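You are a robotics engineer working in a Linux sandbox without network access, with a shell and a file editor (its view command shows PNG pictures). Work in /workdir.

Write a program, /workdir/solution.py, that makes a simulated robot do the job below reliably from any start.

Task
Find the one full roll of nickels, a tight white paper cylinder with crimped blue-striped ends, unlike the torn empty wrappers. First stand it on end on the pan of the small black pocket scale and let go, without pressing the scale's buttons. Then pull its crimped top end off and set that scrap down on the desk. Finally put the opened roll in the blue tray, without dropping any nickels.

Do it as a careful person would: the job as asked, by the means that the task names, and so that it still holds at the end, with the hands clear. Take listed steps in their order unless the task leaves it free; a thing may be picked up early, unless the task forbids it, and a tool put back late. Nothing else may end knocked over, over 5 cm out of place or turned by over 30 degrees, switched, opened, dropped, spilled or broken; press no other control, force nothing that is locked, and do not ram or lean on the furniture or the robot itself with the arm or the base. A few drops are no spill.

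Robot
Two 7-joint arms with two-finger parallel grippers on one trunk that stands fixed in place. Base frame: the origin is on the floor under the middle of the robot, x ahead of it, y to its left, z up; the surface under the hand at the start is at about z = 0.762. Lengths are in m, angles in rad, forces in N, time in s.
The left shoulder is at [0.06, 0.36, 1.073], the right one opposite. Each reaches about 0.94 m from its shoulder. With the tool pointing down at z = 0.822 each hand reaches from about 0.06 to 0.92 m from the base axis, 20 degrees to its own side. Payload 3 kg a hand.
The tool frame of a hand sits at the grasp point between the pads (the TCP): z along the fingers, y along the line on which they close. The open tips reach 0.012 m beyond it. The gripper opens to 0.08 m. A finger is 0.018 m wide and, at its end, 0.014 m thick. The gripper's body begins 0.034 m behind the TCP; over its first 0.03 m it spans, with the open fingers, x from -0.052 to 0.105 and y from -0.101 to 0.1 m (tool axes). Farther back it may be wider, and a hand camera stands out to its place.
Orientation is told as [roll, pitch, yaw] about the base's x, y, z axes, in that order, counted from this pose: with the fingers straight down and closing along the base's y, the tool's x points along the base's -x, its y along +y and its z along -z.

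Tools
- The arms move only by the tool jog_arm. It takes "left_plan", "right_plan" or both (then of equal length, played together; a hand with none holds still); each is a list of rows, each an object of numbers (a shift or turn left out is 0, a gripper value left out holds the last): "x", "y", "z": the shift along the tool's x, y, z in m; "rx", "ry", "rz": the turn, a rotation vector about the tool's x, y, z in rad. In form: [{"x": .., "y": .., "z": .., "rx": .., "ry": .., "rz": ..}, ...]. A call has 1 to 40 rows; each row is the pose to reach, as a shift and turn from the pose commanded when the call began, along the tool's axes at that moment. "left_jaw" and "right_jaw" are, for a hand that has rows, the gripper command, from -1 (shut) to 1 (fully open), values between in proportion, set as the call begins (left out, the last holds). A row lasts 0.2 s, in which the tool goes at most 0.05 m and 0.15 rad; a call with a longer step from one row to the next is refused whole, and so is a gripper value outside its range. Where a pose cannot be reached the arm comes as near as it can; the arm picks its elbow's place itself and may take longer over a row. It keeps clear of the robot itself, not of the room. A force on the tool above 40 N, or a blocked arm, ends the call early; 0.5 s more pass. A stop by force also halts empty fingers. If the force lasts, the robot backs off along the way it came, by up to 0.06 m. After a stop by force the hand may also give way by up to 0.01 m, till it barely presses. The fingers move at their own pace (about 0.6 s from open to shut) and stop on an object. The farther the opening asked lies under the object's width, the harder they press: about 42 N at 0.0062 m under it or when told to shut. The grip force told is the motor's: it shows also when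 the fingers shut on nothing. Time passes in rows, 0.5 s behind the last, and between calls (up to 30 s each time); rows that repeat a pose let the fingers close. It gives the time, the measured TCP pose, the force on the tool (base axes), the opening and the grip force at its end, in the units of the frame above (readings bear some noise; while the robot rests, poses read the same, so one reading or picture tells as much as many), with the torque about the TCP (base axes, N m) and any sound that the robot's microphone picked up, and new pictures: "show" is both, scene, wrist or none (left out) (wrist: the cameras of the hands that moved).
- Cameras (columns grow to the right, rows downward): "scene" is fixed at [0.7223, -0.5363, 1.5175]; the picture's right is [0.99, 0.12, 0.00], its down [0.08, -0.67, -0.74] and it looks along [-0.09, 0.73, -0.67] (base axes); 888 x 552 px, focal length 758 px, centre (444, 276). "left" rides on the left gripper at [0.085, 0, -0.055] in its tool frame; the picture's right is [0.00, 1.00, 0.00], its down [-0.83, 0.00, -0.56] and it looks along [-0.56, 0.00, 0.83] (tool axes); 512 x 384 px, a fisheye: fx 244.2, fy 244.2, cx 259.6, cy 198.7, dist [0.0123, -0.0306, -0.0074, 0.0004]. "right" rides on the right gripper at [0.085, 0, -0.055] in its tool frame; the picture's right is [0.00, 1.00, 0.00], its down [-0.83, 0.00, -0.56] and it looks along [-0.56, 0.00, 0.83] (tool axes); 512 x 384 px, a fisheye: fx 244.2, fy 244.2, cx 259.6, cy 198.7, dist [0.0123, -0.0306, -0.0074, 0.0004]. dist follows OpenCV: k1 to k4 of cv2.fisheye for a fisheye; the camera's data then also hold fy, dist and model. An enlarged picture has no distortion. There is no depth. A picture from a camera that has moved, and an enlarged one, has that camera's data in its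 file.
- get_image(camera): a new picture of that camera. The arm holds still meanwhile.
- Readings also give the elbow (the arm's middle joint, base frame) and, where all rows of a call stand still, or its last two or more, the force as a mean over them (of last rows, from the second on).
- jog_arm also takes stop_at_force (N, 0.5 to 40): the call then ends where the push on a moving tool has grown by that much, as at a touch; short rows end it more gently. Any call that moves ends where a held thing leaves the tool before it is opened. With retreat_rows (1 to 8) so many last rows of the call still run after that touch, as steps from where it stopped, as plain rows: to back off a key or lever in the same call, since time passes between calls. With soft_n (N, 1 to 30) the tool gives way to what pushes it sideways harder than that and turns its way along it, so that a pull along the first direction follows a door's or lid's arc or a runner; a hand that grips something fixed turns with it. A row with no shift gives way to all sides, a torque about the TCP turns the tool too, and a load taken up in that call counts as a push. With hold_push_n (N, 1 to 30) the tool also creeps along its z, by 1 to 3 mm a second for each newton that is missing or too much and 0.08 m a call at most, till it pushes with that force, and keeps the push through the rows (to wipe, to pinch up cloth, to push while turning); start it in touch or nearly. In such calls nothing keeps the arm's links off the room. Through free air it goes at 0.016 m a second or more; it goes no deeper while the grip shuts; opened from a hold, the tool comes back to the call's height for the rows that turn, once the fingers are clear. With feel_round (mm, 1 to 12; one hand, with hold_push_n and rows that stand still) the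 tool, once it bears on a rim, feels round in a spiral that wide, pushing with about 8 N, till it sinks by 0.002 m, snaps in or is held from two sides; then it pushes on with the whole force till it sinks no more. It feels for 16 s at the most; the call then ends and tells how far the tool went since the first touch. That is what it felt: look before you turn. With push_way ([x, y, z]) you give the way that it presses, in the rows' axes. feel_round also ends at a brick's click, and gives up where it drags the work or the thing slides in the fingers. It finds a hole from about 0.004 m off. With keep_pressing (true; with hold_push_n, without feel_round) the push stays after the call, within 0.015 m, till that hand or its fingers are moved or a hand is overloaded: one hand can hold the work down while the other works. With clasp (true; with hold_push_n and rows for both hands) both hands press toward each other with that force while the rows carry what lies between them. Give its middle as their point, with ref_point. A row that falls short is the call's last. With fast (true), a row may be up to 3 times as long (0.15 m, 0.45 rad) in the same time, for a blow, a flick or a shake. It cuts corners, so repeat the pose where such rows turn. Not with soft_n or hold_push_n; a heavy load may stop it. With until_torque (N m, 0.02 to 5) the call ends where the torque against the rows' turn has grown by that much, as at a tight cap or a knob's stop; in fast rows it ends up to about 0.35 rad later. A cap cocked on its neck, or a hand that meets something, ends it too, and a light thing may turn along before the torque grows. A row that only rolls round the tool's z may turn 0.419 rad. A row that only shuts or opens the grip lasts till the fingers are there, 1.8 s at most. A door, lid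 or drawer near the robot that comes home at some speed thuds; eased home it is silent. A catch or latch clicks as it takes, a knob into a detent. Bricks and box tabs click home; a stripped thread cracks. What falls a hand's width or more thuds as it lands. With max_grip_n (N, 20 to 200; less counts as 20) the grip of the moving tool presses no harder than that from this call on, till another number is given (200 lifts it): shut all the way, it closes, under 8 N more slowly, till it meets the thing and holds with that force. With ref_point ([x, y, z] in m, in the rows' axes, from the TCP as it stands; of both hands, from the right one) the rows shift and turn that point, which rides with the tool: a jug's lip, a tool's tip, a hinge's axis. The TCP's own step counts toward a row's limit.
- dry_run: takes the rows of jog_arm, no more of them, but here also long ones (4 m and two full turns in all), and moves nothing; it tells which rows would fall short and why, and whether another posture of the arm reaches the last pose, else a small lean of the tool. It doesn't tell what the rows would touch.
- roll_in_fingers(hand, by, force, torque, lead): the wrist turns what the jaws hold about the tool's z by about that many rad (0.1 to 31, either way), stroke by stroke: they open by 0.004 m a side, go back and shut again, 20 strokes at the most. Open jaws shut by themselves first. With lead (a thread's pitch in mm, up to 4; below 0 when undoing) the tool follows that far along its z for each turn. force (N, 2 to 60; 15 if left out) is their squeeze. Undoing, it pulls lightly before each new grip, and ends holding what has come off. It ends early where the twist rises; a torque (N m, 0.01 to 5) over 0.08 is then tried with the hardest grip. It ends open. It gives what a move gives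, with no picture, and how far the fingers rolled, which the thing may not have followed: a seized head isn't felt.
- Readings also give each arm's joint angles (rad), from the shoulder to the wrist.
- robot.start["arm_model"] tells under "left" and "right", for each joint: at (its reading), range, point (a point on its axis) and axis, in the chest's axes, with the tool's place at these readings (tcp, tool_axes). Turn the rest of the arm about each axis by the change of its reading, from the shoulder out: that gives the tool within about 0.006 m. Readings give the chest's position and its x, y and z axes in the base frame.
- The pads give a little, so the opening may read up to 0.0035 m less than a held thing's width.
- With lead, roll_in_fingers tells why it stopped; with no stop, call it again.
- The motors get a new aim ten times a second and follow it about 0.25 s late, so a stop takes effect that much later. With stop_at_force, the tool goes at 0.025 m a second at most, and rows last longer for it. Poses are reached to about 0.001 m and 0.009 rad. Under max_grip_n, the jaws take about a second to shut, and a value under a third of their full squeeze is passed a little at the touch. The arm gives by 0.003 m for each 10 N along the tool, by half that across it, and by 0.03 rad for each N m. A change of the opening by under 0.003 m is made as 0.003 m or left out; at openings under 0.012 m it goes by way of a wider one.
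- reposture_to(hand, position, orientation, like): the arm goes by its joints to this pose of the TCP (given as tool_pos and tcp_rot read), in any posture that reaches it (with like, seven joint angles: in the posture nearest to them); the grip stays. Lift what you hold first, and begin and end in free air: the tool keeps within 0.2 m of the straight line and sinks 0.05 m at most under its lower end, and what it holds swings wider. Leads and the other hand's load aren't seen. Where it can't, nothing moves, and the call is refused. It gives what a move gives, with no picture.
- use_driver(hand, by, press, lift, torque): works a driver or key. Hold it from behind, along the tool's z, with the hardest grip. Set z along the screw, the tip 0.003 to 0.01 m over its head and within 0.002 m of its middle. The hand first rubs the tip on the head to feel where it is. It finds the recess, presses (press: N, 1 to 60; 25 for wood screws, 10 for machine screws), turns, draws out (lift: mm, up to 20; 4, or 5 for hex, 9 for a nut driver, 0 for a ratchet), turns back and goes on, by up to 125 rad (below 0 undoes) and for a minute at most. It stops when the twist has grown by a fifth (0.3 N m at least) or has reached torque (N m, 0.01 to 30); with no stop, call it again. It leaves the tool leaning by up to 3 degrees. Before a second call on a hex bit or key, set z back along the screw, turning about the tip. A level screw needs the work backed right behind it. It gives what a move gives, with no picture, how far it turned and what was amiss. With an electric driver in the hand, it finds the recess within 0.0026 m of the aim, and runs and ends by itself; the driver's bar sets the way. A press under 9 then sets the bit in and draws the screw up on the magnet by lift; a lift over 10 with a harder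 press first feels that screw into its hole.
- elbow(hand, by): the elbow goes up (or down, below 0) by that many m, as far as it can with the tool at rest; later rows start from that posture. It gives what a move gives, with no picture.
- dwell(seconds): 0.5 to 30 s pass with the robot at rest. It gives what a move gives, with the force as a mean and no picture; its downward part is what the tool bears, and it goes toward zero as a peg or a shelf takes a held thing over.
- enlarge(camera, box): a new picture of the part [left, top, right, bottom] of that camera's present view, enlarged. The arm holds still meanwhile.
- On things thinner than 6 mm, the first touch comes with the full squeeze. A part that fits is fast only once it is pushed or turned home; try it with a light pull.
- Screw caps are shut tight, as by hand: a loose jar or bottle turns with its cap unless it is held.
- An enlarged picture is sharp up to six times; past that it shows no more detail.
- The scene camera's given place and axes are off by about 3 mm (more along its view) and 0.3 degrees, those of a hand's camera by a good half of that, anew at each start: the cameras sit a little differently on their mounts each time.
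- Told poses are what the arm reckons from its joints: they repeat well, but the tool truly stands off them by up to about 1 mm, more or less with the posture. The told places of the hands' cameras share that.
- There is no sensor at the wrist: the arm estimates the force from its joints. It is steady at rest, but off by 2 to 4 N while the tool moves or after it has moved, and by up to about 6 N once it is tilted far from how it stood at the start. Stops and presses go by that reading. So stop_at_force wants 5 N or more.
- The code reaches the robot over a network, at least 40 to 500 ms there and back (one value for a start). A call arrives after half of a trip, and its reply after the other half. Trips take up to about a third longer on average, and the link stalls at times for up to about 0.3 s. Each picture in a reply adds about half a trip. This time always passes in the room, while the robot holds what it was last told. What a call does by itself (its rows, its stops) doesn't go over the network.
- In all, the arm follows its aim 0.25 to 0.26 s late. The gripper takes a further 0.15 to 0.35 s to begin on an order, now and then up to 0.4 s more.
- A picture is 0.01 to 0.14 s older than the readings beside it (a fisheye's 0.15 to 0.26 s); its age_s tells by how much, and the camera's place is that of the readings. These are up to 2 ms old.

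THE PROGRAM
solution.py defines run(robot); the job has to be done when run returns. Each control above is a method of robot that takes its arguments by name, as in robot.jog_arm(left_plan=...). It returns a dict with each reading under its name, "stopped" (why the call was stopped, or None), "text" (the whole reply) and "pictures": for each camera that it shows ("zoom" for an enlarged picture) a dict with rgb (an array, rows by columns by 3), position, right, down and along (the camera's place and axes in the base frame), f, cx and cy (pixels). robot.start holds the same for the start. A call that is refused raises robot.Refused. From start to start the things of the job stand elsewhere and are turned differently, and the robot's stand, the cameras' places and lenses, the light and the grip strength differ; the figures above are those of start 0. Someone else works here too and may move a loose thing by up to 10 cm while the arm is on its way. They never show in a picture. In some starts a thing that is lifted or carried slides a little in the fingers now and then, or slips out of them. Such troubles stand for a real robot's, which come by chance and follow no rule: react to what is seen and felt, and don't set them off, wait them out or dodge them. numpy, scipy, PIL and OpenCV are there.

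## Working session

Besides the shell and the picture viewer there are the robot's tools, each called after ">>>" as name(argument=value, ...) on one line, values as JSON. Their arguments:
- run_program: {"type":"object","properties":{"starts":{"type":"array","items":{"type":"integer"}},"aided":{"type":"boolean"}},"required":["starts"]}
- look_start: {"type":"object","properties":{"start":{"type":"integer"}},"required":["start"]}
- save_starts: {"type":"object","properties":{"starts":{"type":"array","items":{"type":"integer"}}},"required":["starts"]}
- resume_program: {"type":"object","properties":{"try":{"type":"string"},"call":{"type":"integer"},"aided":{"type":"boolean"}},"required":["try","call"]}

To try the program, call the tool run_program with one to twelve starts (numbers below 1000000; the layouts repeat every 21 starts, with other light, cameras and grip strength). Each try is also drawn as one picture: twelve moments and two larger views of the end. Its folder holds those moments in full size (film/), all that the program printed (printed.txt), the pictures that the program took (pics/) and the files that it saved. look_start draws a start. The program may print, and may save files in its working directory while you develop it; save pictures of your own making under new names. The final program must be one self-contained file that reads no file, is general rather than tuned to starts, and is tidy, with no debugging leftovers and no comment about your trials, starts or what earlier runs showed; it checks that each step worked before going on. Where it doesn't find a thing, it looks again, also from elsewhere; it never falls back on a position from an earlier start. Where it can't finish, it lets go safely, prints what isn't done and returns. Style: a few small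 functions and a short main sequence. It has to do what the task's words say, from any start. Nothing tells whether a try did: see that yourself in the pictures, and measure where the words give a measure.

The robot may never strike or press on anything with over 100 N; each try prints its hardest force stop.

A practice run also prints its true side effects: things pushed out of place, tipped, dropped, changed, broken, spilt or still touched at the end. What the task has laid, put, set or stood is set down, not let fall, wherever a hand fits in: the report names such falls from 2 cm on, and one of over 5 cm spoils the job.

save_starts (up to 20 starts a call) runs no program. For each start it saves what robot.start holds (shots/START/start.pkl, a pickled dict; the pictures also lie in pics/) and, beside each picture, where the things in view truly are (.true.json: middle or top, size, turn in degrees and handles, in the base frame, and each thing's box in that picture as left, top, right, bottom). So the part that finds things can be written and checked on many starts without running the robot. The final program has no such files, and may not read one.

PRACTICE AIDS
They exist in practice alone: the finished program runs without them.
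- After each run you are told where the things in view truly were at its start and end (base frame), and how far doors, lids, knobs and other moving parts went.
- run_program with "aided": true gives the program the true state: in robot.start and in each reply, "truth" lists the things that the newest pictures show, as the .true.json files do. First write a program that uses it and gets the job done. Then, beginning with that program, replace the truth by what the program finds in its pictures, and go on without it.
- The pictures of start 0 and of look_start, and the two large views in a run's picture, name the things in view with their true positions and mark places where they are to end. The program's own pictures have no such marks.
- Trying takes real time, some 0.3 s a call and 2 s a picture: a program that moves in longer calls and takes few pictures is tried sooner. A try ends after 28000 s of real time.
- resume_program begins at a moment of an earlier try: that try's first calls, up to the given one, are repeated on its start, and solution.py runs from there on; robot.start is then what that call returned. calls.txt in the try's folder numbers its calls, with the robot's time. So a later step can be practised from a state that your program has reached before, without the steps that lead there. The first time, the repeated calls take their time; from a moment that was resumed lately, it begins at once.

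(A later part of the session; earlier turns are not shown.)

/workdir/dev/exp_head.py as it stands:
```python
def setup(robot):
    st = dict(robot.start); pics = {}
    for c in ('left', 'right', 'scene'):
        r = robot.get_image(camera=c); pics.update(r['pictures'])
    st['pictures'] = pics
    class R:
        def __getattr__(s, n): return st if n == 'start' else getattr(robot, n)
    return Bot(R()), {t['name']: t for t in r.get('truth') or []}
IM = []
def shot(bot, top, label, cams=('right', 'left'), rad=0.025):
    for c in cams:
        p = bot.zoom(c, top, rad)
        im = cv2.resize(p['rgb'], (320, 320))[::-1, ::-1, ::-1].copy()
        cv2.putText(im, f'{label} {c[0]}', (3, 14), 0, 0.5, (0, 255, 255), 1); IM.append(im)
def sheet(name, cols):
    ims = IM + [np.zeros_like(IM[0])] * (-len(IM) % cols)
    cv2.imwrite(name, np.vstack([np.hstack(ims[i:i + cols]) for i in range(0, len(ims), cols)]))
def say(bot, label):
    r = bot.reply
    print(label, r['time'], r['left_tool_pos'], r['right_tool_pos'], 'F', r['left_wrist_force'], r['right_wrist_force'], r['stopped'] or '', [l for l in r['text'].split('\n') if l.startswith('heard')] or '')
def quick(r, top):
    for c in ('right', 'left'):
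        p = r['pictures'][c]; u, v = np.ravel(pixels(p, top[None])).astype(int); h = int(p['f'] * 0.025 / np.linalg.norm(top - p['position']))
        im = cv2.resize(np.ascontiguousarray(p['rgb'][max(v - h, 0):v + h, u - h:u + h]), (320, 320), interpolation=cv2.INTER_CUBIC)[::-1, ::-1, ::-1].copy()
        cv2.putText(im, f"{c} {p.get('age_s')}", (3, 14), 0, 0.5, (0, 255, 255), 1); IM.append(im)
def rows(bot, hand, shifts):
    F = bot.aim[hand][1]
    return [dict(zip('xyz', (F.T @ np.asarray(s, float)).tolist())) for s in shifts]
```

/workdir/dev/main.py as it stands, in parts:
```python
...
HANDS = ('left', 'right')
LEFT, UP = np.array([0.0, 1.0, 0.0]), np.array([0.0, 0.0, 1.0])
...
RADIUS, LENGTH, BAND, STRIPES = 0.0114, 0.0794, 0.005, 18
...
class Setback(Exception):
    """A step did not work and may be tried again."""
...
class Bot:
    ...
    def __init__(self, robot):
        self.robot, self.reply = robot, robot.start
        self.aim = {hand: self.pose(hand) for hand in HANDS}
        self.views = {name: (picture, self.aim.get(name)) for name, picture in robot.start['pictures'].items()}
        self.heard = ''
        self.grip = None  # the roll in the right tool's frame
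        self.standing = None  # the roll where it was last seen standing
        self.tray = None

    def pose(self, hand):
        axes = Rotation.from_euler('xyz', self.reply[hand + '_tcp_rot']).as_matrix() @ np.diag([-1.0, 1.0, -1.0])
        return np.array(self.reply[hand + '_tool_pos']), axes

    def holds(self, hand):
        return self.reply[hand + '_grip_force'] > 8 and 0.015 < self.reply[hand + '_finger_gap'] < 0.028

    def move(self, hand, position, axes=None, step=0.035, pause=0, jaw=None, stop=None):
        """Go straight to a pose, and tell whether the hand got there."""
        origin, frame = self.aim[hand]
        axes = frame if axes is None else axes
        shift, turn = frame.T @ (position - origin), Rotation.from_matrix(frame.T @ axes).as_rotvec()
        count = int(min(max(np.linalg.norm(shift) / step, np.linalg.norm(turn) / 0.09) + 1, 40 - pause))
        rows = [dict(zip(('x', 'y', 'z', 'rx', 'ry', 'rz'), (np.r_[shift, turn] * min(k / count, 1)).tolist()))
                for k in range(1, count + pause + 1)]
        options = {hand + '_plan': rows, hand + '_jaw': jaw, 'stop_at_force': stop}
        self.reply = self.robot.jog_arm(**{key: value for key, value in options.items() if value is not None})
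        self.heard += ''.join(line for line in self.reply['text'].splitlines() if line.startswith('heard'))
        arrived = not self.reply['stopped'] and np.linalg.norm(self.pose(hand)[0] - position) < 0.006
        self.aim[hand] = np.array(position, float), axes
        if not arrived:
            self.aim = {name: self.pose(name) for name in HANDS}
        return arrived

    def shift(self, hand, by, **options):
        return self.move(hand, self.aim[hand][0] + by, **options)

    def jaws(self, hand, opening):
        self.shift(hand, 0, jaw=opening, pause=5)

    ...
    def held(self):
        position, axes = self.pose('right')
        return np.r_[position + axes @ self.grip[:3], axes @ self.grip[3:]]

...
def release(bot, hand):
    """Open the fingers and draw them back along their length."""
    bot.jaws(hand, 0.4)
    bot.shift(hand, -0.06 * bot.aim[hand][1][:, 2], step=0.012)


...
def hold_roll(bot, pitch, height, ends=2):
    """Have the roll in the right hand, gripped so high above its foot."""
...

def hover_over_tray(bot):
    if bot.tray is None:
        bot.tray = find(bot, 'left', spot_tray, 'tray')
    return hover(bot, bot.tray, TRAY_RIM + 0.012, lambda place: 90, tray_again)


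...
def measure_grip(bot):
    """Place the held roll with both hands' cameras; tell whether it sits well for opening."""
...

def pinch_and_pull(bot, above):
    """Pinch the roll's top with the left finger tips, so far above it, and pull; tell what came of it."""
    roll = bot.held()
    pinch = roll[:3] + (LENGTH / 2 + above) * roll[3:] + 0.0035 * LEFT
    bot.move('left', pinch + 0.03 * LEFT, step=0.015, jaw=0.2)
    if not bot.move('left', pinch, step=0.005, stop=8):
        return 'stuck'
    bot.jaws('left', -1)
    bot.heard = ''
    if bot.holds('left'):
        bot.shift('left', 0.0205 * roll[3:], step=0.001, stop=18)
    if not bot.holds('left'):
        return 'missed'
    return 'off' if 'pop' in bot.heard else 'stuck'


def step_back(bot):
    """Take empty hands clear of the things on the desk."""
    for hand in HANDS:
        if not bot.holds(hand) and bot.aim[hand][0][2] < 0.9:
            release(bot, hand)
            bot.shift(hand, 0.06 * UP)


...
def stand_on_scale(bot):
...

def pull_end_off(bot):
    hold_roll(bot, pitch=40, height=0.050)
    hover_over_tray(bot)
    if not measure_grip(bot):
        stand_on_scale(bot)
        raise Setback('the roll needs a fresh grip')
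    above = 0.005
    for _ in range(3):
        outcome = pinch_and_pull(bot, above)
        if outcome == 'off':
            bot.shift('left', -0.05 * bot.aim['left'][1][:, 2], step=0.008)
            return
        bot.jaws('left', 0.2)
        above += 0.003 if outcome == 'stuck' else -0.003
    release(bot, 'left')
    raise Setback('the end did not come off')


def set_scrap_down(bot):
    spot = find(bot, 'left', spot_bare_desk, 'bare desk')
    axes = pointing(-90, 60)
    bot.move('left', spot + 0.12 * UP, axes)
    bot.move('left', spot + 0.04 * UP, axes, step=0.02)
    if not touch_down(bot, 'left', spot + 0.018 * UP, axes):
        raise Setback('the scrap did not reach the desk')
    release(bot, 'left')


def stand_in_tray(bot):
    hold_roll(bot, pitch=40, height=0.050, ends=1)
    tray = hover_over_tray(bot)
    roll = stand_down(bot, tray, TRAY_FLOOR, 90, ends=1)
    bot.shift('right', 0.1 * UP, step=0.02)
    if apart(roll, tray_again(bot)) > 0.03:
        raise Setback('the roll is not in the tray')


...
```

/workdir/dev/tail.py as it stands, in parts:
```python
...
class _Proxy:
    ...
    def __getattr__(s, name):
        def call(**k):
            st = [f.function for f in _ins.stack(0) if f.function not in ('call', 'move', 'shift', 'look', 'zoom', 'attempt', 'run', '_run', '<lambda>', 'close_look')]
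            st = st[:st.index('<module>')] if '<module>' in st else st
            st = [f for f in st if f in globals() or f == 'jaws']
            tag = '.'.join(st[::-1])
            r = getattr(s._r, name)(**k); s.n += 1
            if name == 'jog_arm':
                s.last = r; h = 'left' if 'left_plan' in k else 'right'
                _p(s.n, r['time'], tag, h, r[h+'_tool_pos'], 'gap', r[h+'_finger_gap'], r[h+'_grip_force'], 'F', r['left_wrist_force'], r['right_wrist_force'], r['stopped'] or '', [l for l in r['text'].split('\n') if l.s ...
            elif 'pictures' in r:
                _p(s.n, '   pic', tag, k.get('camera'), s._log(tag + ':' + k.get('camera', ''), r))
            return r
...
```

>>> resume_program(try="016_start16", call=44, aided=true)

```text
start 16: the program ran to its end; ended at 61 s after 8 calls; force stops 0; side effects: roll is still touched; roll/cap is still touched; picture: runs/020_start16/film.png
truly, at the start (base frame, m): nickel roll middle [0.873, -0.057, 0.803], turned -90.0 degrees; scale pan top [0.75, 0.17, 0.78], turned -90.0 degrees; coin tray middle [0.547, -0.036, 0.776], turned -70.0 degrees; focus ring middle [0.788, 0.34, 0.896], turned to 0.0 degrees (shut 0.0, open 180.0); coin microscope middle [0.8, 0.34, 0.896], turned -90.0 degrees; scale power button middle [0.678, 0.198, 0.775], slid to -0.0 (shut 0.0, open 0.002); scale tare button middle [0.678, 0.142, 0.775], slid to -0.0 (shut 0.0, open 0.002); nickel middle [0.648, -0.251, 0.763], turned -90.0 degrees; nickel middle [0.651, -0.187, 0.763], turned -10.0 degrees; nickel middle [0.65, -0.31, 0.763], turned -80.0 degrees; nickel middle [0.649, -0.163, 0.763], turned -5.0 degrees; microscope power button middle [0.742, 0.285, 0.777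], slid to -0.0 (shut 0.0, open 0.002); large loupe lens middle [0.734, -0.287, 0.771], turned to -145.0 degrees (shut 0.0, open -170.0); scale pan middle [0.75, 0.17, 0.779], slid to 0.0 (shut 0.0, open 0.003); folding loupe middle [0.72, -0.319, 0.771], turned -90.0 degrees; small loupe lens middle [0.713, -0.328, 0.771], turned to -0.0 degrees (shut 0.0, open -170.0)
truly, at the end (base frame, m): nickel roll middle [0.538, -0.038, 0.841], turned -21.0 degrees; scale pan top [0.75, 0.17, 0.78], turned -90.0 degrees; coin tray middle [0.547, -0.036, 0.776], turned -70.0 degrees; crimped wrapper end middle [0.537, -0.037, 0.9], turned -21.0 degrees; nickel middle [0.644, -0.086, 0.763], turned -15.0 degrees; nickel middle [0.646, -0.11, 0.763], turned -20.0 degrees; nickel middle [0.648, -0.136, 0.763], turned -12.0 degrees; nickel middle [0.649, -0.163, 0.763], turned -5.0 degrees; nickel middle [0.651, -0.187, 0.763], turned -10.0 degrees; scale tare button middle [0.678, 0.142, 0.775], slid to -0.0 (shut 0.0, open 0.002); nickel middle [0.648, -0.251, 0.763], turned -90.0 degrees; scale power button middle [0.678, 0.198, 0.775], slid to -0.0 (shut 0.0, open 0.002); pocket scale middle [0.73, 0.17, 0.767], turned -90.0 degrees; scale pan middle [0.75, 0.17, 0.779], slid to 0.0 (shut 0.0, open 0.003); large loupe lens middle [0.734, -0.287, 0.771], turned to -145.0 degrees (shut 0.0, open -170.0); folding loupe middle [0.72, -0.319, 0.771], turned -90.0 degrees
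truly, parts that move: focus ring turns from 0 (shut) to 180 (open) degrees: 0 at the start, 0 to 0 on the way, 0 at the end; scale power button slides from 0 (shut) to 2 (open) mm: -0 at the start, -0 to -0 on the way, -0 at the end; scale tare button slides from 0 (shut) to 2 (open) mm: -0 at the start, -0 to -0 on the way, -0 at the end; microscope power button slides from 0 (shut) to 2 (open) mm: -0 at the start, -0 to -0 on the way, -0 at the end; large loupe lens turns from 0 (shut) to -170 (open) degrees: -145 at the start, -145 to -145 on the way, -145 at the end; scale pan slides from 0 (shut) to 3 (open) mm: 0 at the start, 0 to 2.7 on the way, 0 at the end; small loupe lens turns from 0 (shut) to -170 (open) degrees: -0 at the start, -0 to -0 on the way, -0 at the end; coin case lid turns from 0 (shut) to 105 (open) degrees: -0 at the start, -0 to -0 on the way, -0 at the end
12 58.2 [0.5375, -0.0358, 0.898] [0.5381, -0.0454, 0.8502] F [-2.6, -1.0, 2.4] [-0.2, 0.4, -0.8]  ['heard: pop']
x 59.0 [0.5374, -0.0354, 0.9117] [0.5381, -0.0455, 0.8504] F [-2.5, -1.9, 1.4] [0.3, -0.2, -0.8]
```

```bash
cd /workdir && python3 -c "
import cv2,numpy as np,glob
cv2.imwrite('/tmp/s.png',np.vstack([cv2.imread(f) for f in sorted(glob.glob('runs/019*/steps.png')+glob.glob('runs/020*/steps.png'))]))"
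```

```text
(no output)
```

View /tmp/s.png

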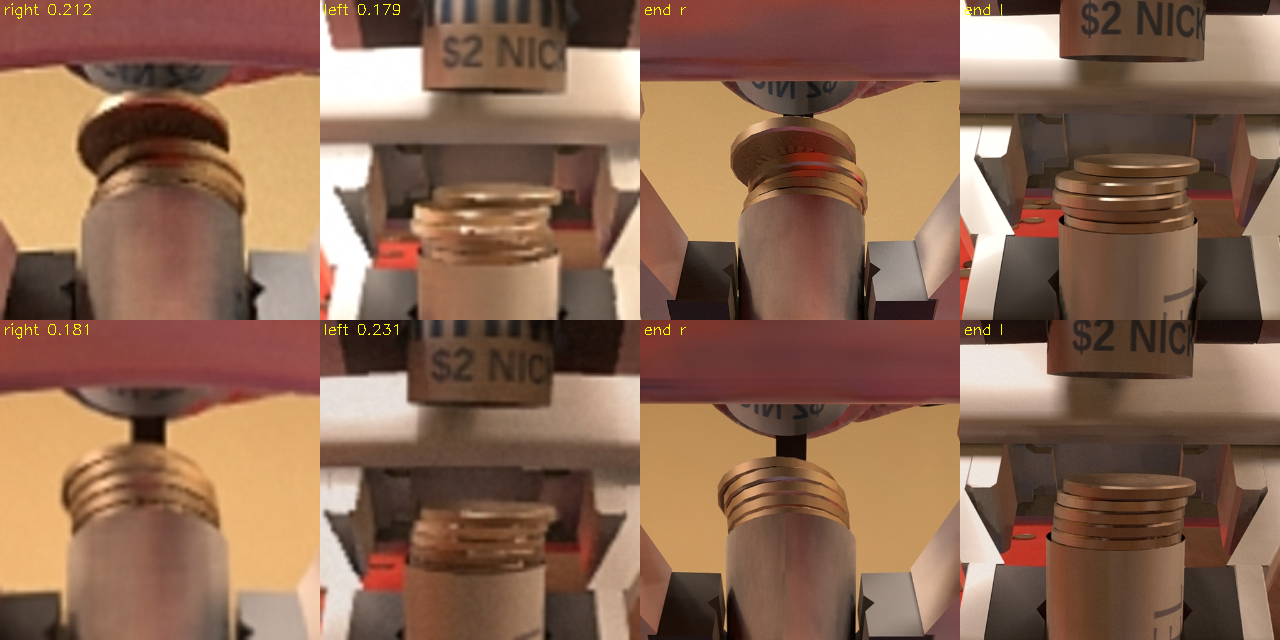

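```bash
cd /workdir && cat > /tmp/e.py <<'E'
def run(robot):
    import os
    n = len([d for d in os.listdir('/workdir/runs')]) if os.path.isdir('/workdir/runs') else 0
    bot, T = setup(robot)
    top = bot.pose('left')[0] - 0.005 * UP - 0.0035 * LEFT
    bot.shift('left', 0.013 * UP, step=0.001)
    shot(bot, top, 13); IM.clear()
    r = robot.jog_arm(left_plan=rows(bot, 'left', [LIFT * UP]), right_plan=[dict(x=0.0)], show='wrist'); bot.reply = r
    quick(r, top)
    shot(bot, top - 0.005 * UP, f'{LIFT}')
    sheet('steps.png', 4)
E
sed -i '/import os/d;/os.listdir/d' /tmp/e.py
(cat dev/main.py dev/exp_head.py /tmp/e.py; echo "LIFT=0.0033") > solution.py
```

```text
(no output)
```

>>> resume_program(try="016_start17", call=44, aided=true)

```text
start 17: the program ran to its end; ended at 62 s after 9 calls; force stops 0; side effects: roll is still touched; roll/cap is still touched; picture: runs/021_start17/film.png
truly, at the start (base frame, m): nickel roll middle [0.873, -0.056, 0.803], turned -90.0 degrees; scale pan top [0.75, 0.17, 0.78], turned -90.0 degrees; coin tray middle [0.545, -0.056, 0.776], turned -104.0 degrees; nickel middle [0.648, -0.251, 0.763], turned -90.0 degrees; nickel middle [0.651, -0.187, 0.763], turned -10.0 degrees; nickel middle [0.649, -0.162, 0.763], turned -5.0 degrees; nickel middle [0.648, -0.136, 0.763], turned -12.0 degrees; nickel middle [0.651, -0.31, 0.763], turned -80.0 degrees; focus ring middle [0.788, 0.34, 0.896], turned to 0.0 degrees (shut 0.0, open 180.0); nickel middle [0.646, -0.11, 0.763], turned -20.0 degrees; large loupe lens middle [0.734, -0.287, 0.771], turned to -145.0 degrees (shut 0.0, open -170.0); nickel middle [0.644, -0.086, 0.763], turned -15.0 degrees; folding loupe middle [0.72, -0.319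, 0.771], turned -90.0 degrees; small loupe lens middle [0.713, -0.328, 0.771], turned to -0.0 degrees (shut 0.0, open -170.0); nickel middle [0.65, -0.377, 0.763], turned -100.0 degrees; scale power button middle [0.678, 0.198, 0.775], slid to -0.0 (shut 0.0, open 0.002)
truly, at the end (base frame, m): nickel roll middle [0.542, -0.06, 0.839], turned -25.0 degrees; scale pan top [0.75, 0.17, 0.78], turned -90.0 degrees; coin tray middle [0.545, -0.056, 0.776], turned -104.0 degrees; crimped wrapper end middle [0.541, -0.061, 0.888], turned -25.0 degrees; nickel middle [0.644, -0.086, 0.763], turned -15.0 degrees; nickel middle [0.646, -0.11, 0.763], turned -20.0 degrees; nickel middle [0.648, -0.136, 0.763], turned -12.0 degrees; nickel middle [0.649, -0.162, 0.763], turned -5.0 degrees; nickel middle [0.651, -0.187, 0.763], turned -10.0 degrees; nickel middle [0.648, -0.251, 0.763], turned -90.0 degrees; scale tare button middle [0.678, 0.142, 0.775], slid to -0.0 (shut 0.0, open 0.002); nickel middle [0.651, -0.31, 0.763], turned -80.0 degrees; large loupe lens middle [0.734, -0.287, 0.771], turned to -145.0 degrees (shut 0.0, open -170.0); scale power button middle [0.678, 0.198, 0.775], slid to -0.0 (shut 0.0, open 0.002); pocket scale middle [0.73, 0.17, 0.767], turned -90.0 degrees; folding loupe middle [0.72, -0.319, 0.771], turned -90.0 degrees
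truly, parts that move: focus ring turns from 0 (shut) to 180 (open) degrees: 0 at the start, 0 to 0 on the way, 0 at the end; large loupe lens turns from 0 (shut) to -170 (open) degrees: -145 at the start, -145 to -145 on the way, -145 at the end; small loupe lens turns from 0 (shut) to -170 (open) degrees: -0 at the start, -0 to -0 on the way, -0 at the end; scale power button slides from 0 (shut) to 2 (open) mm: -0 at the start, -0 to -0 on the way, -0 at the end; scale tare button slides from 0 (shut) to 2 (open) mm: -0 at the start, -0 to -0 on the way, -0 at the end
```

```bash
cd /workdir && (cat dev/main.py dev/exp_head.py /tmp/e.py; echo "LIFT=0.0044") > solution.py
```

```text
(no output)
```

>>> resume_program(try="016_start17", call=44, aided=true)

```text
start 17: the program ran to its end; ended at 62 s after 9 calls; force stops 0; side effects: roll is still touched; roll/cap is still touched; picture: runs/022_start17/film.png
truly, at the start (base frame, m): nickel roll middle [0.873, -0.056, 0.803], turned -90.0 degrees; scale pan top [0.75, 0.17, 0.78], turned -90.0 degrees; coin tray middle [0.545, -0.056, 0.776], turned -104.0 degrees; nickel middle [0.648, -0.251, 0.763], turned -90.0 degrees; nickel middle [0.651, -0.187, 0.763], turned -10.0 degrees; nickel middle [0.649, -0.162, 0.763], turned -5.0 degrees; nickel middle [0.648, -0.136, 0.763], turned -12.0 degrees; nickel middle [0.651, -0.31, 0.763], turned -80.0 degrees; focus ring middle [0.788, 0.34, 0.896], turned to 0.0 degrees (shut 0.0, open 180.0); nickel middle [0.646, -0.11, 0.763], turned -20.0 degrees; large loupe lens middle [0.734, -0.287, 0.771], turned to -145.0 degrees (shut 0.0, open -170.0); nickel middle [0.644, -0.086, 0.763], turned -15.0 degrees; folding loupe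 middle [0.72, -0.319, 0.771], turned -90.0 degrees; small loupe lens middle [0.713, -0.328, 0.771], turned to -0.0 degrees (shut 0.0, open -170.0); nickel middle [0.65, -0.377, 0.763], turned -100.0 degrees; scale power button middle [0.678, 0.198, 0.775], slid to -0.0 (shut 0.0, open 0.002)
truly, at the end (base frame, m): nickel roll middle [0.542, -0.06, 0.839], turned -25.0 degrees; scale pan top [0.75, 0.17, 0.78], turned -90.0 degrees; coin tray middle [0.545, -0.056, 0.776], turned -104.0 degrees; crimped wrapper end middle [0.542, -0.061, 0.889], turned -25.0 degrees; nickel middle [0.644, -0.086, 0.763], turned -15.0 degrees; nickel middle [0.646, -0.11, 0.763], turned -20.0 degrees; nickel middle [0.648, -0.136, 0.763], turned -12.0 degrees; nickel middle [0.649, -0.162, 0.763], turned -5.0 degrees; nickel middle [0.651, -0.187, 0.763], turned -10.0 degrees; nickel middle [0.648, -0.251, 0.763], turned -90.0 degrees; scale tare button middle [0.678, 0.142, 0.775], slid to -0.0 (shut 0.0, open 0.002); nickel middle [0.651, -0.31, 0.763], turned -80.0 degrees; large loupe lens middle [0.734, -0.287, 0.771], turned to -145.0 degrees (shut 0.0, open -170.0); scale power button middle [0.678, 0.198, 0.775], slid to -0.0 (shut 0.0, open 0.002); pocket scale middle [0.73, 0.17, 0.767], turned -90.0 degrees; folding loupe middle [0.72, -0.319, 0.771], turned -90.0 degrees
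truly, parts that move: focus ring turns from 0 (shut) to 180 (open) degrees: 0 at the start, 0 to 0 on the way, 0 at the end; large loupe lens turns from 0 (shut) to -170 (open) degrees: -145 at the start, -145 to -145 on the way, -145 at the end; small loupe lens turns from 0 (shut) to -170 (open) degrees: -0 at the start, -0 to -0 on the way, -0 at the end; scale power button slides from 0 (shut) to 2 (open) mm: -0 at the start, -0 to -0 on the way, -0 at the end; scale tare button slides from 0 (shut) to 2 (open) mm: -0 at the start, -0 to -0 on the way, -0 at the end
```

```bash
cd /workdir && python3 -c "
import cv2,numpy as np,glob
cv2.imwrite('/tmp/s.png',np.vstack([cv2.imread(f) for f in sorted(glob.glob('runs/021*/steps.png')+glob.glob('runs/022*/steps.png'))]))"
```

```text
(no output)
```

View /tmp/s.png

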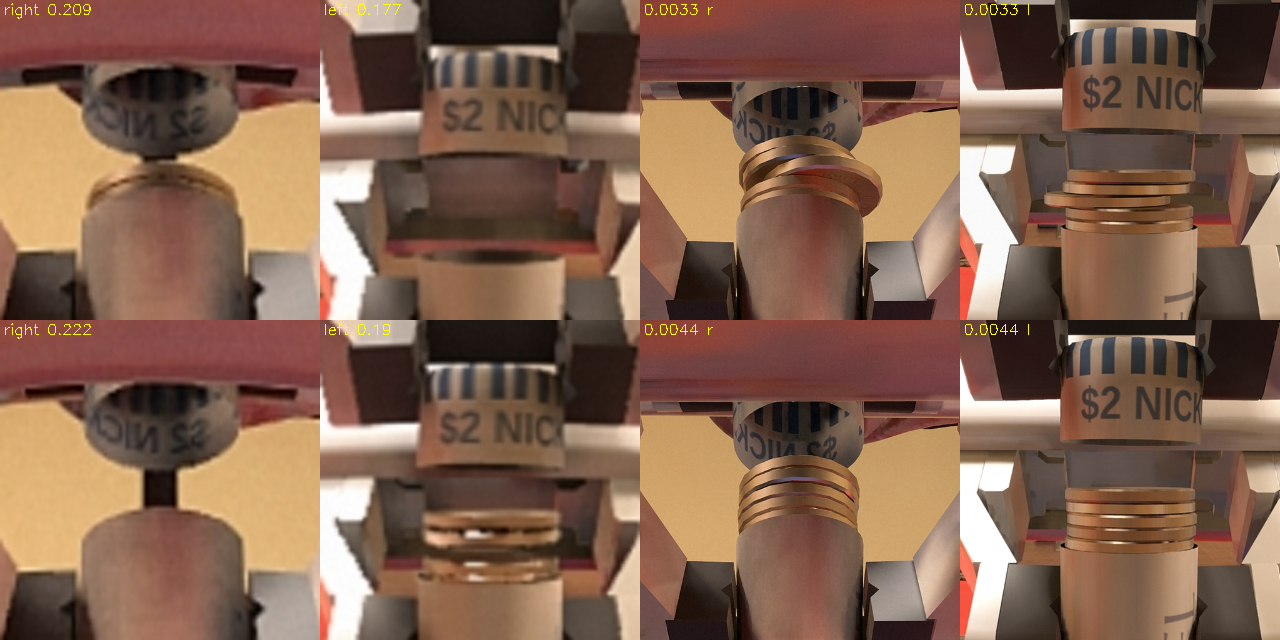

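```bash
cd /workdir && cat >> dev/exp_head.py <<'E'
def both(bot, L, R, **k):
    r = bot.robot.jog_arm(left_plan=rows(bot, 'left', L), right_plan=rows(bot, 'right', R), **k); bot.reply = r
    for h, s in (('left', L), ('right', R)): bot.aim[h] = (bot.aim[h][0] + s[-1], bot.aim[h][1])
    return r
E
cat > /tmp/e.py <<'E'
def run(robot):
    bot, T = setup(robot)
    top = bot.pose('left')[0] - 0.005 * UP - 0.0035 * LEFT
    up = [0.15 * UP * k / 15 for k in range(1, 16)]
    both(bot, up, up); say(bot, 'up')
    bot.shift('left', 0.012 * UP, step=0.001); say(bot, 12)
    shot(bot, top + 0.15 * UP, 12)
    R = [-0.049 * UP * k for k in (1, 2, 3)]
    both(bot, [R[0], R[1] + 0.009 * UP, R[2] + 0.010 * UP], R); say(bot, 'down')
    shot(bot, top - 0.005 * UP, 'end')
    sheet('steps.png', 4)
E
cat dev/main.py dev/exp_head.py /tmp/e.py > solution.py; cat > dev/cat.py <<'E'
import sys,cv2,numpy as np,glob
fs=sorted(f for a in sys.argv[1:] for f in glob.glob(f'/workdir/runs/{a}*/steps.png'))
cv2.imwrite('/tmp/s.png',np.vstack([cv2.imread(f) for f in fs]))
E
```

```text
(no output)
```

>>> resume_program(try="016_start17", call=44, aided=true)

```text
start 17: the program ran to its end; ended at 66 s after 10 calls; force stops 0; side effects: roll is still touched; roll/cap is still touched; picture: runs/023_start17/film.png
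truly, at the start (base frame, m): nickel roll middle [0.873, -0.056, 0.803], turned -90.0 degrees; scale pan top [0.75, 0.17, 0.78], turned -90.0 degrees; coin tray middle [0.545, -0.056, 0.776], turned -104.0 degrees; nickel middle [0.648, -0.251, 0.763], turned -90.0 degrees; nickel middle [0.651, -0.187, 0.763], turned -10.0 degrees; nickel middle [0.649, -0.162, 0.763], turned -5.0 degrees; nickel middle [0.648, -0.136, 0.763], turned -12.0 degrees; nickel middle [0.651, -0.31, 0.763], turned -80.0 degrees; focus ring middle [0.788, 0.34, 0.896], turned to 0.0 degrees (shut 0.0, open 180.0); nickel middle [0.646, -0.11, 0.763], turned -20.0 degrees; large loupe lens middle [0.734, -0.287, 0.771], turned to -145.0 degrees (shut 0.0, open -170.0); nickel middle [0.644, -0.086, 0.763], turned -15.0 degrees; folding loupe middle [0.72, -0.319, 0.771], turned -90.0 degrees; small loupe lens middle [0.713, -0.328, 0.771], turned to -0.0 degrees (shut 0.0, open -170.0); nickel middle [0.65, -0.377, 0.763], turned -100.0 degrees; scale power button middle [0.678, 0.198, 0.775], slid to -0.0 (shut 0.0, open 0.002)
truly, at the end (base frame, m): nickel roll middle [0.542, -0.061, 0.842], turned -25.0 degrees; scale pan top [0.75, 0.17, 0.78], turned -90.0 degrees; coin tray middle [0.545, -0.056, 0.776], turned -104.0 degrees; crimped wrapper end middle [0.542, -0.06, 0.897], turned -25.0 degrees; nickel middle [0.644, -0.086, 0.763], turned -15.0 degrees; nickel middle [0.646, -0.11, 0.763], turned -20.0 degrees; nickel middle [0.648, -0.136, 0.763], turned -12.0 degrees; nickel middle [0.649, -0.162, 0.763], turned -5.0 degrees; nickel middle [0.651, -0.187, 0.763], turned -10.0 degrees; nickel middle [0.648, -0.251, 0.763], turned -90.0 degrees; scale tare button middle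 [0.678, 0.142, 0.775], slid to -0.0 (shut 0.0, open 0.002); nickel middle [0.651, -0.31, 0.763], turned -80.0 degrees; large loupe lens middle [0.734, -0.287, 0.771], turned to -145.0 degrees (shut 0.0, open -170.0); scale power button middle [0.678, 0.198, 0.775], slid to -0.0 (shut 0.0, open 0.002); pocket scale middle [0.73, 0.17, 0.767], turned -90.0 degrees; folding loupe middle [0.72, -0.319, 0.771], turned -90.0 degrees
truly, parts that move: focus ring turns from 0 (shut) to 180 (open) degrees: 0 at the start, 0 to 0 on the way, 0 at the end; large loupe lens turns from 0 (shut) to -170 (open) degrees: -145 at the start, -145 to -145 on the way, -145 at the end; small loupe lens turns from 0 (shut) to -170 (open) degrees: -0 at the start, -0 to -0 on the way, -0 at the end; scale power button slides from 0 (shut) to 2 (open) mm: -0 at the start, -0 to -0 on the way, -0 at the end; scale tare button slides from 0 (shut) to 2 (open) mm: -0 at the start, -0 to -0 on the way, -0 at the end; scale pan slides from 0 (shut) to 3 (open) mm: 0 at the start, 0 to 0 on the way, 0 at the end
up 60.6 [0.5412, -0.0569, 1.0345] [0.541, -0.0651, 1.0003] F [3.3, 0.0, 3.6] [-0.4, -0.5, -6.2]  
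12 63.9 [0.5413, -0.0578, 1.0414] [0.5413, -0.0657, 1.004] F [5.8, -0.5, -6.3] [-2.4, 0.2, 3.6]  
down 65.6 [0.5417, -0.0574, 0.9092] [0.5409, -0.0661, 0.8526] F [2.5, 1.3, 3.0] [0.9, -2.2, -5.1]  ['heard: pop']
```

>>> resume_program(try="016_start16", call=44, aided=true)

```text
start 16: the program ran to its end; ended at 63 s after 10 calls; force stops 0; side effects: roll is still touched; roll/cap is still touched; picture: runs/024_start16/film.png
truly, at the start (base frame, m): nickel roll middle [0.873, -0.057, 0.803], turned -90.0 degrees; scale pan top [0.75, 0.17, 0.78], turned -90.0 degrees; coin tray middle [0.547, -0.036, 0.776], turned -70.0 degrees; focus ring middle [0.788, 0.34, 0.896], turned to 0.0 degrees (shut 0.0, open 180.0); coin microscope middle [0.8, 0.34, 0.896], turned -90.0 degrees; scale power button middle [0.678, 0.198, 0.775], slid to -0.0 (shut 0.0, open 0.002); scale tare button middle [0.678, 0.142, 0.775], slid to -0.0 (shut 0.0, open 0.002); nickel middle [0.648, -0.251, 0.763], turned -90.0 degrees; nickel middle [0.651, -0.187, 0.763], turned -10.0 degrees; nickel middle [0.65, -0.31, 0.763], turned -80.0 degrees; nickel middle [0.649, -0.163, 0.763], turned -5.0 degrees; microscope power button middle [0.742, 0.285, 0.777], slid to -0.0 (shut 0.0, open 0.002); large loupe lens middle [0.734, -0.287, 0.771], turned to -145.0 degrees (shut 0.0, open -170.0); scale pan middle [0.75, 0.17, 0.779], slid to 0.0 (shut 0.0, open 0.003); folding loupe middle [0.72, -0.319, 0.771], turned -90.0 degrees; small loupe lens middle [0.713, -0.328, 0.771], turned to -0.0 degrees (shut 0.0, open -170.0)
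truly, at the end (base frame, m): nickel roll middle [0.538, -0.038, 0.843], turned -21.0 degrees; scale pan top [0.75, 0.17, 0.78], turned -90.0 degrees; coin tray middle [0.547, -0.036, 0.776], turned -70.0 degrees; crimped wrapper end middle [0.537, -0.037, 0.899], turned -21.0 degrees; nickel middle [0.644, -0.086, 0.763], turned -15.0 degrees; nickel middle [0.646, -0.11, 0.763], turned -20.0 degrees; nickel middle [0.648, -0.136, 0.763], turned -12.0 degrees; nickel middle [0.649, -0.163, 0.763], turned -5.0 degrees; nickel middle [0.651, -0.187, 0.763], turned -10.0 degrees; scale tare button middle [0.678, 0.142, 0.775], slid to -0.0 (shut 0.0, open 0.002); nickel middle [0.648, -0.251, 0.763], turned -90.0 degrees; scale power button middle [0.678, 0.198, 0.775], slid to -0.0 (shut 0.0, open 0.002); pocket scale middle [0.73, 0.17, 0.767], turned -90.0 degrees; scale pan middle [0.75, 0.17, 0.779], slid to 0.0 (shut 0.0, open 0.003); large loupe lens middle [0.734, -0.287, 0.771], turned to -145.0 degrees (shut 0.0, open -170.0); folding loupe middle [0.72, -0.319, 0.771], turned -90.0 degrees
truly, parts that move: focus ring turns from 0 (shut) to 180 (open) degrees: 0 at the start, 0 to 0 on the way, 0 at the end; scale power button slides from 0 (shut) to 2 (open) mm: -0 at the start, -0 to -0 on the way, -0 at the end; scale tare button slides from 0 (shut) to 2 (open) mm: -0 at the start, -0 to -0 on the way, -0 at the end; microscope power button slides from 0 (shut) to 2 (open) mm: -0 at the start, -0 to -0 on the way, -0 at the end; large loupe lens turns from 0 (shut) to -170 (open) degrees: -145 at the start, -145 to -145 on the way, -145 at the end; scale pan slides from 0 (shut) to 3 (open) mm: 0 at the start, 0 to 0 on the way, 0 at the end; small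 loupe lens turns from 0 (shut) to -170 (open) degrees: -0 at the start, -0 to -0 on the way, -0 at the end
up 58.5 [0.5382, -0.0352, 1.0357] [0.538, -0.0451, 0.9999] F [1.9, -3.0, 1.5] [-2.8, 1.9, -0.3]  
12 61.7 [0.5377, -0.0354, 1.0489] [0.5392, -0.0463, 0.9998] F [-1.1, -0.8, 2.9] [-1.0, 0.2, -0.4]  ['heard: pop']
down 63.1 [0.538, -0.0362, 0.9121] [0.5377, -0.0461, 0.8532] F [-0.1, 0.2, -0.1] [-1.0, 0.6, 0.2]
```

```bash
cd /workdir && python3 dev/cat.py 023 024
```

```text
(no output)
```

View /tmp/s.png

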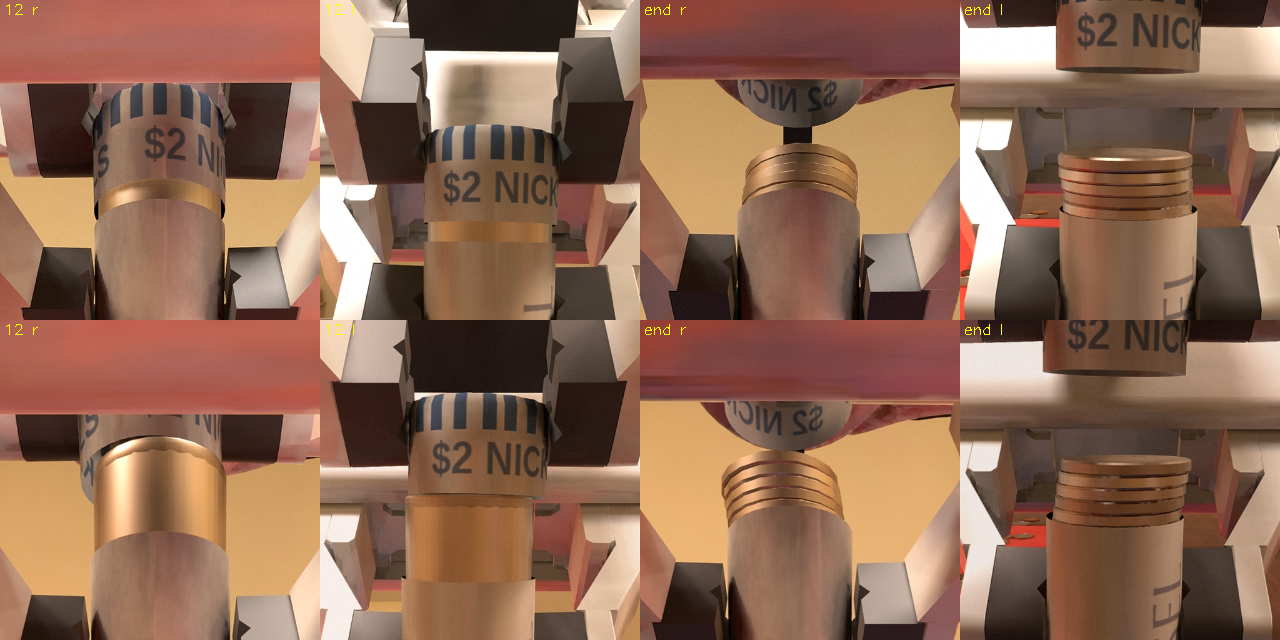

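```bash
cd /workdir && python3 - <<'E'
s=open('dev/main.py').read()
def rep(a,b,n=1):
    global s
    assert s.count(a)>=1,a
    s=s.replace(a,b)
a=s.index("    def move(self, hand");b=s.index("    def shift(self")
s=s[:a]+'''    def follow(self, paths, **options):
        """Take hands through lists of base-frame shifts and turns; tell whether they got to the end."""
        for hand, path in paths.items():
            origin, frame = self.aim[hand]
            options[hand + '_plan'] = [dict(zip(('x', 'y', 'z', 'rx', 'ry', 'rz'), (row.reshape(2, 3) @ frame).ravel().tolist()))
                                       for row in path]
            self.aim[hand] = origin + path[-1][:3], Rotation.from_rotvec(path[-1][3:]).as_matrix() @ frame
        self.reply = self.robot.jog_arm(**{key: value for key, value in options.items() if value is not None})
        self.heard += ''.join(line for line in self.reply['text'].splitlines() if line.startswith('heard'))
        if self.reply['stopped'] or any(np.linalg.norm(self.pose(hand)[0] - self.aim[hand][0]) > 0.008 for hand in paths):
            self.aim = {hand: self.pose(hand) for hand in HANDS}
            return False
        return True

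    def move(self, hand, position, axes=None, step=0.035, pause=0, jaw=None, stop=None):
        """Go straight to a pose, and tell whether the hand got there."""
        origin, frame = self.aim[hand]
        shift, turn = position - origin, np.zeros(3) if axes is None else Rotation.from_matrix(axes @ frame.T).as_rotvec()
        count = int(min(max(np.linalg.norm(shift) / step, np.linalg.norm(turn) / 0.09) + 1, 40 - pause))
        path = [np.r_[shift, turn] * min(k / count, 1) for k in range(1, count + pause + 1)]
        return self.follow({hand: path}, stop_at_force=stop, **{hand + '_jaw': jaw})

'''+s[b:]
a=s.index("def pinch_and_pull(bot");b=s.index("def step_back")
s=s[:a]+'''def pinch_and_pull(bot):
    """Pinch the roll's top with the left finger tips and pull it clear.

    Both hands sink as the end comes free, so that the bared coins settle softly on the roll.
    """
    roll = bot.held()
    pinch = roll[:3] + (LENGTH / 2 + bot.pinch_height) * roll[3:] + 0.0035 * LEFT
    bot.move('left', pinch + 0.03 * LEFT, step=0.015)
    if bot.move('left', pinch, step=0.005, stop=8):
        bot.jaws('left', -1)
    if bot.holds('left') and bot.shift('left', 0.011 * roll[3:], step=0.001, stop=18):
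        down = np.r_[-UP, 0, 0, 0]
        bot.follow({'left': np.outer([0.049, 0.088, 0.136], down), 'right': np.outer([0.049, 0.098, 0.147], down)})


'''+s[b:]
a=s.index("def pull_end_off(bot):");b=s.index("def set_scrap_down")
s=s[:a]+'''def pull_end_off(bot):
    hold_roll(bot, pitch=40, height=0.050)
    hover_over_tray(bot, 0.16)
    if not measure_grip(bot):
        stand_on_scale(bot)
        raise Setback('the roll needs a fresh grip')
    pinch_and_pull(bot)
    if not ('pop' in bot.heard and bot.holds('left')):
        bot.pinch_height += 0.003 if bot.reply['stopped'] or bot.holds('left') else -0.003
        release(bot, 'left')
        raise Setback('the end did not come off')
    bot.shift('left', -0.05 * bot.aim['left'][1][:, 2], step=0.008)


'''+s[b:]
rep("def hover_over_tray(bot):","def hover_over_tray(bot, height):")
rep("TRAY_RIM + 0.012, lambda","TRAY_RIM + height, lambda")
rep("tray = hover_over_tray(bot)","tray = hover_over_tray(bot, 0.012)")
rep("        self.tray = None\n","        self.tray = None\n        self.pinch_height = 0.005  # of the left grasp point above the roll's top\n")
open('dev/main.py','w').write(s)
t=open('dev/tail.py').read()
t=t.replace("('call', 'move',","('call', 'follow', 'move',")
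open('dev/tail.py','w').write(t)
E
cat dev/main.py dev/tail.py > solution.py; python3 -c "import ast;ast.parse(open('solution.py').read())"
```

```text
(no output)
```

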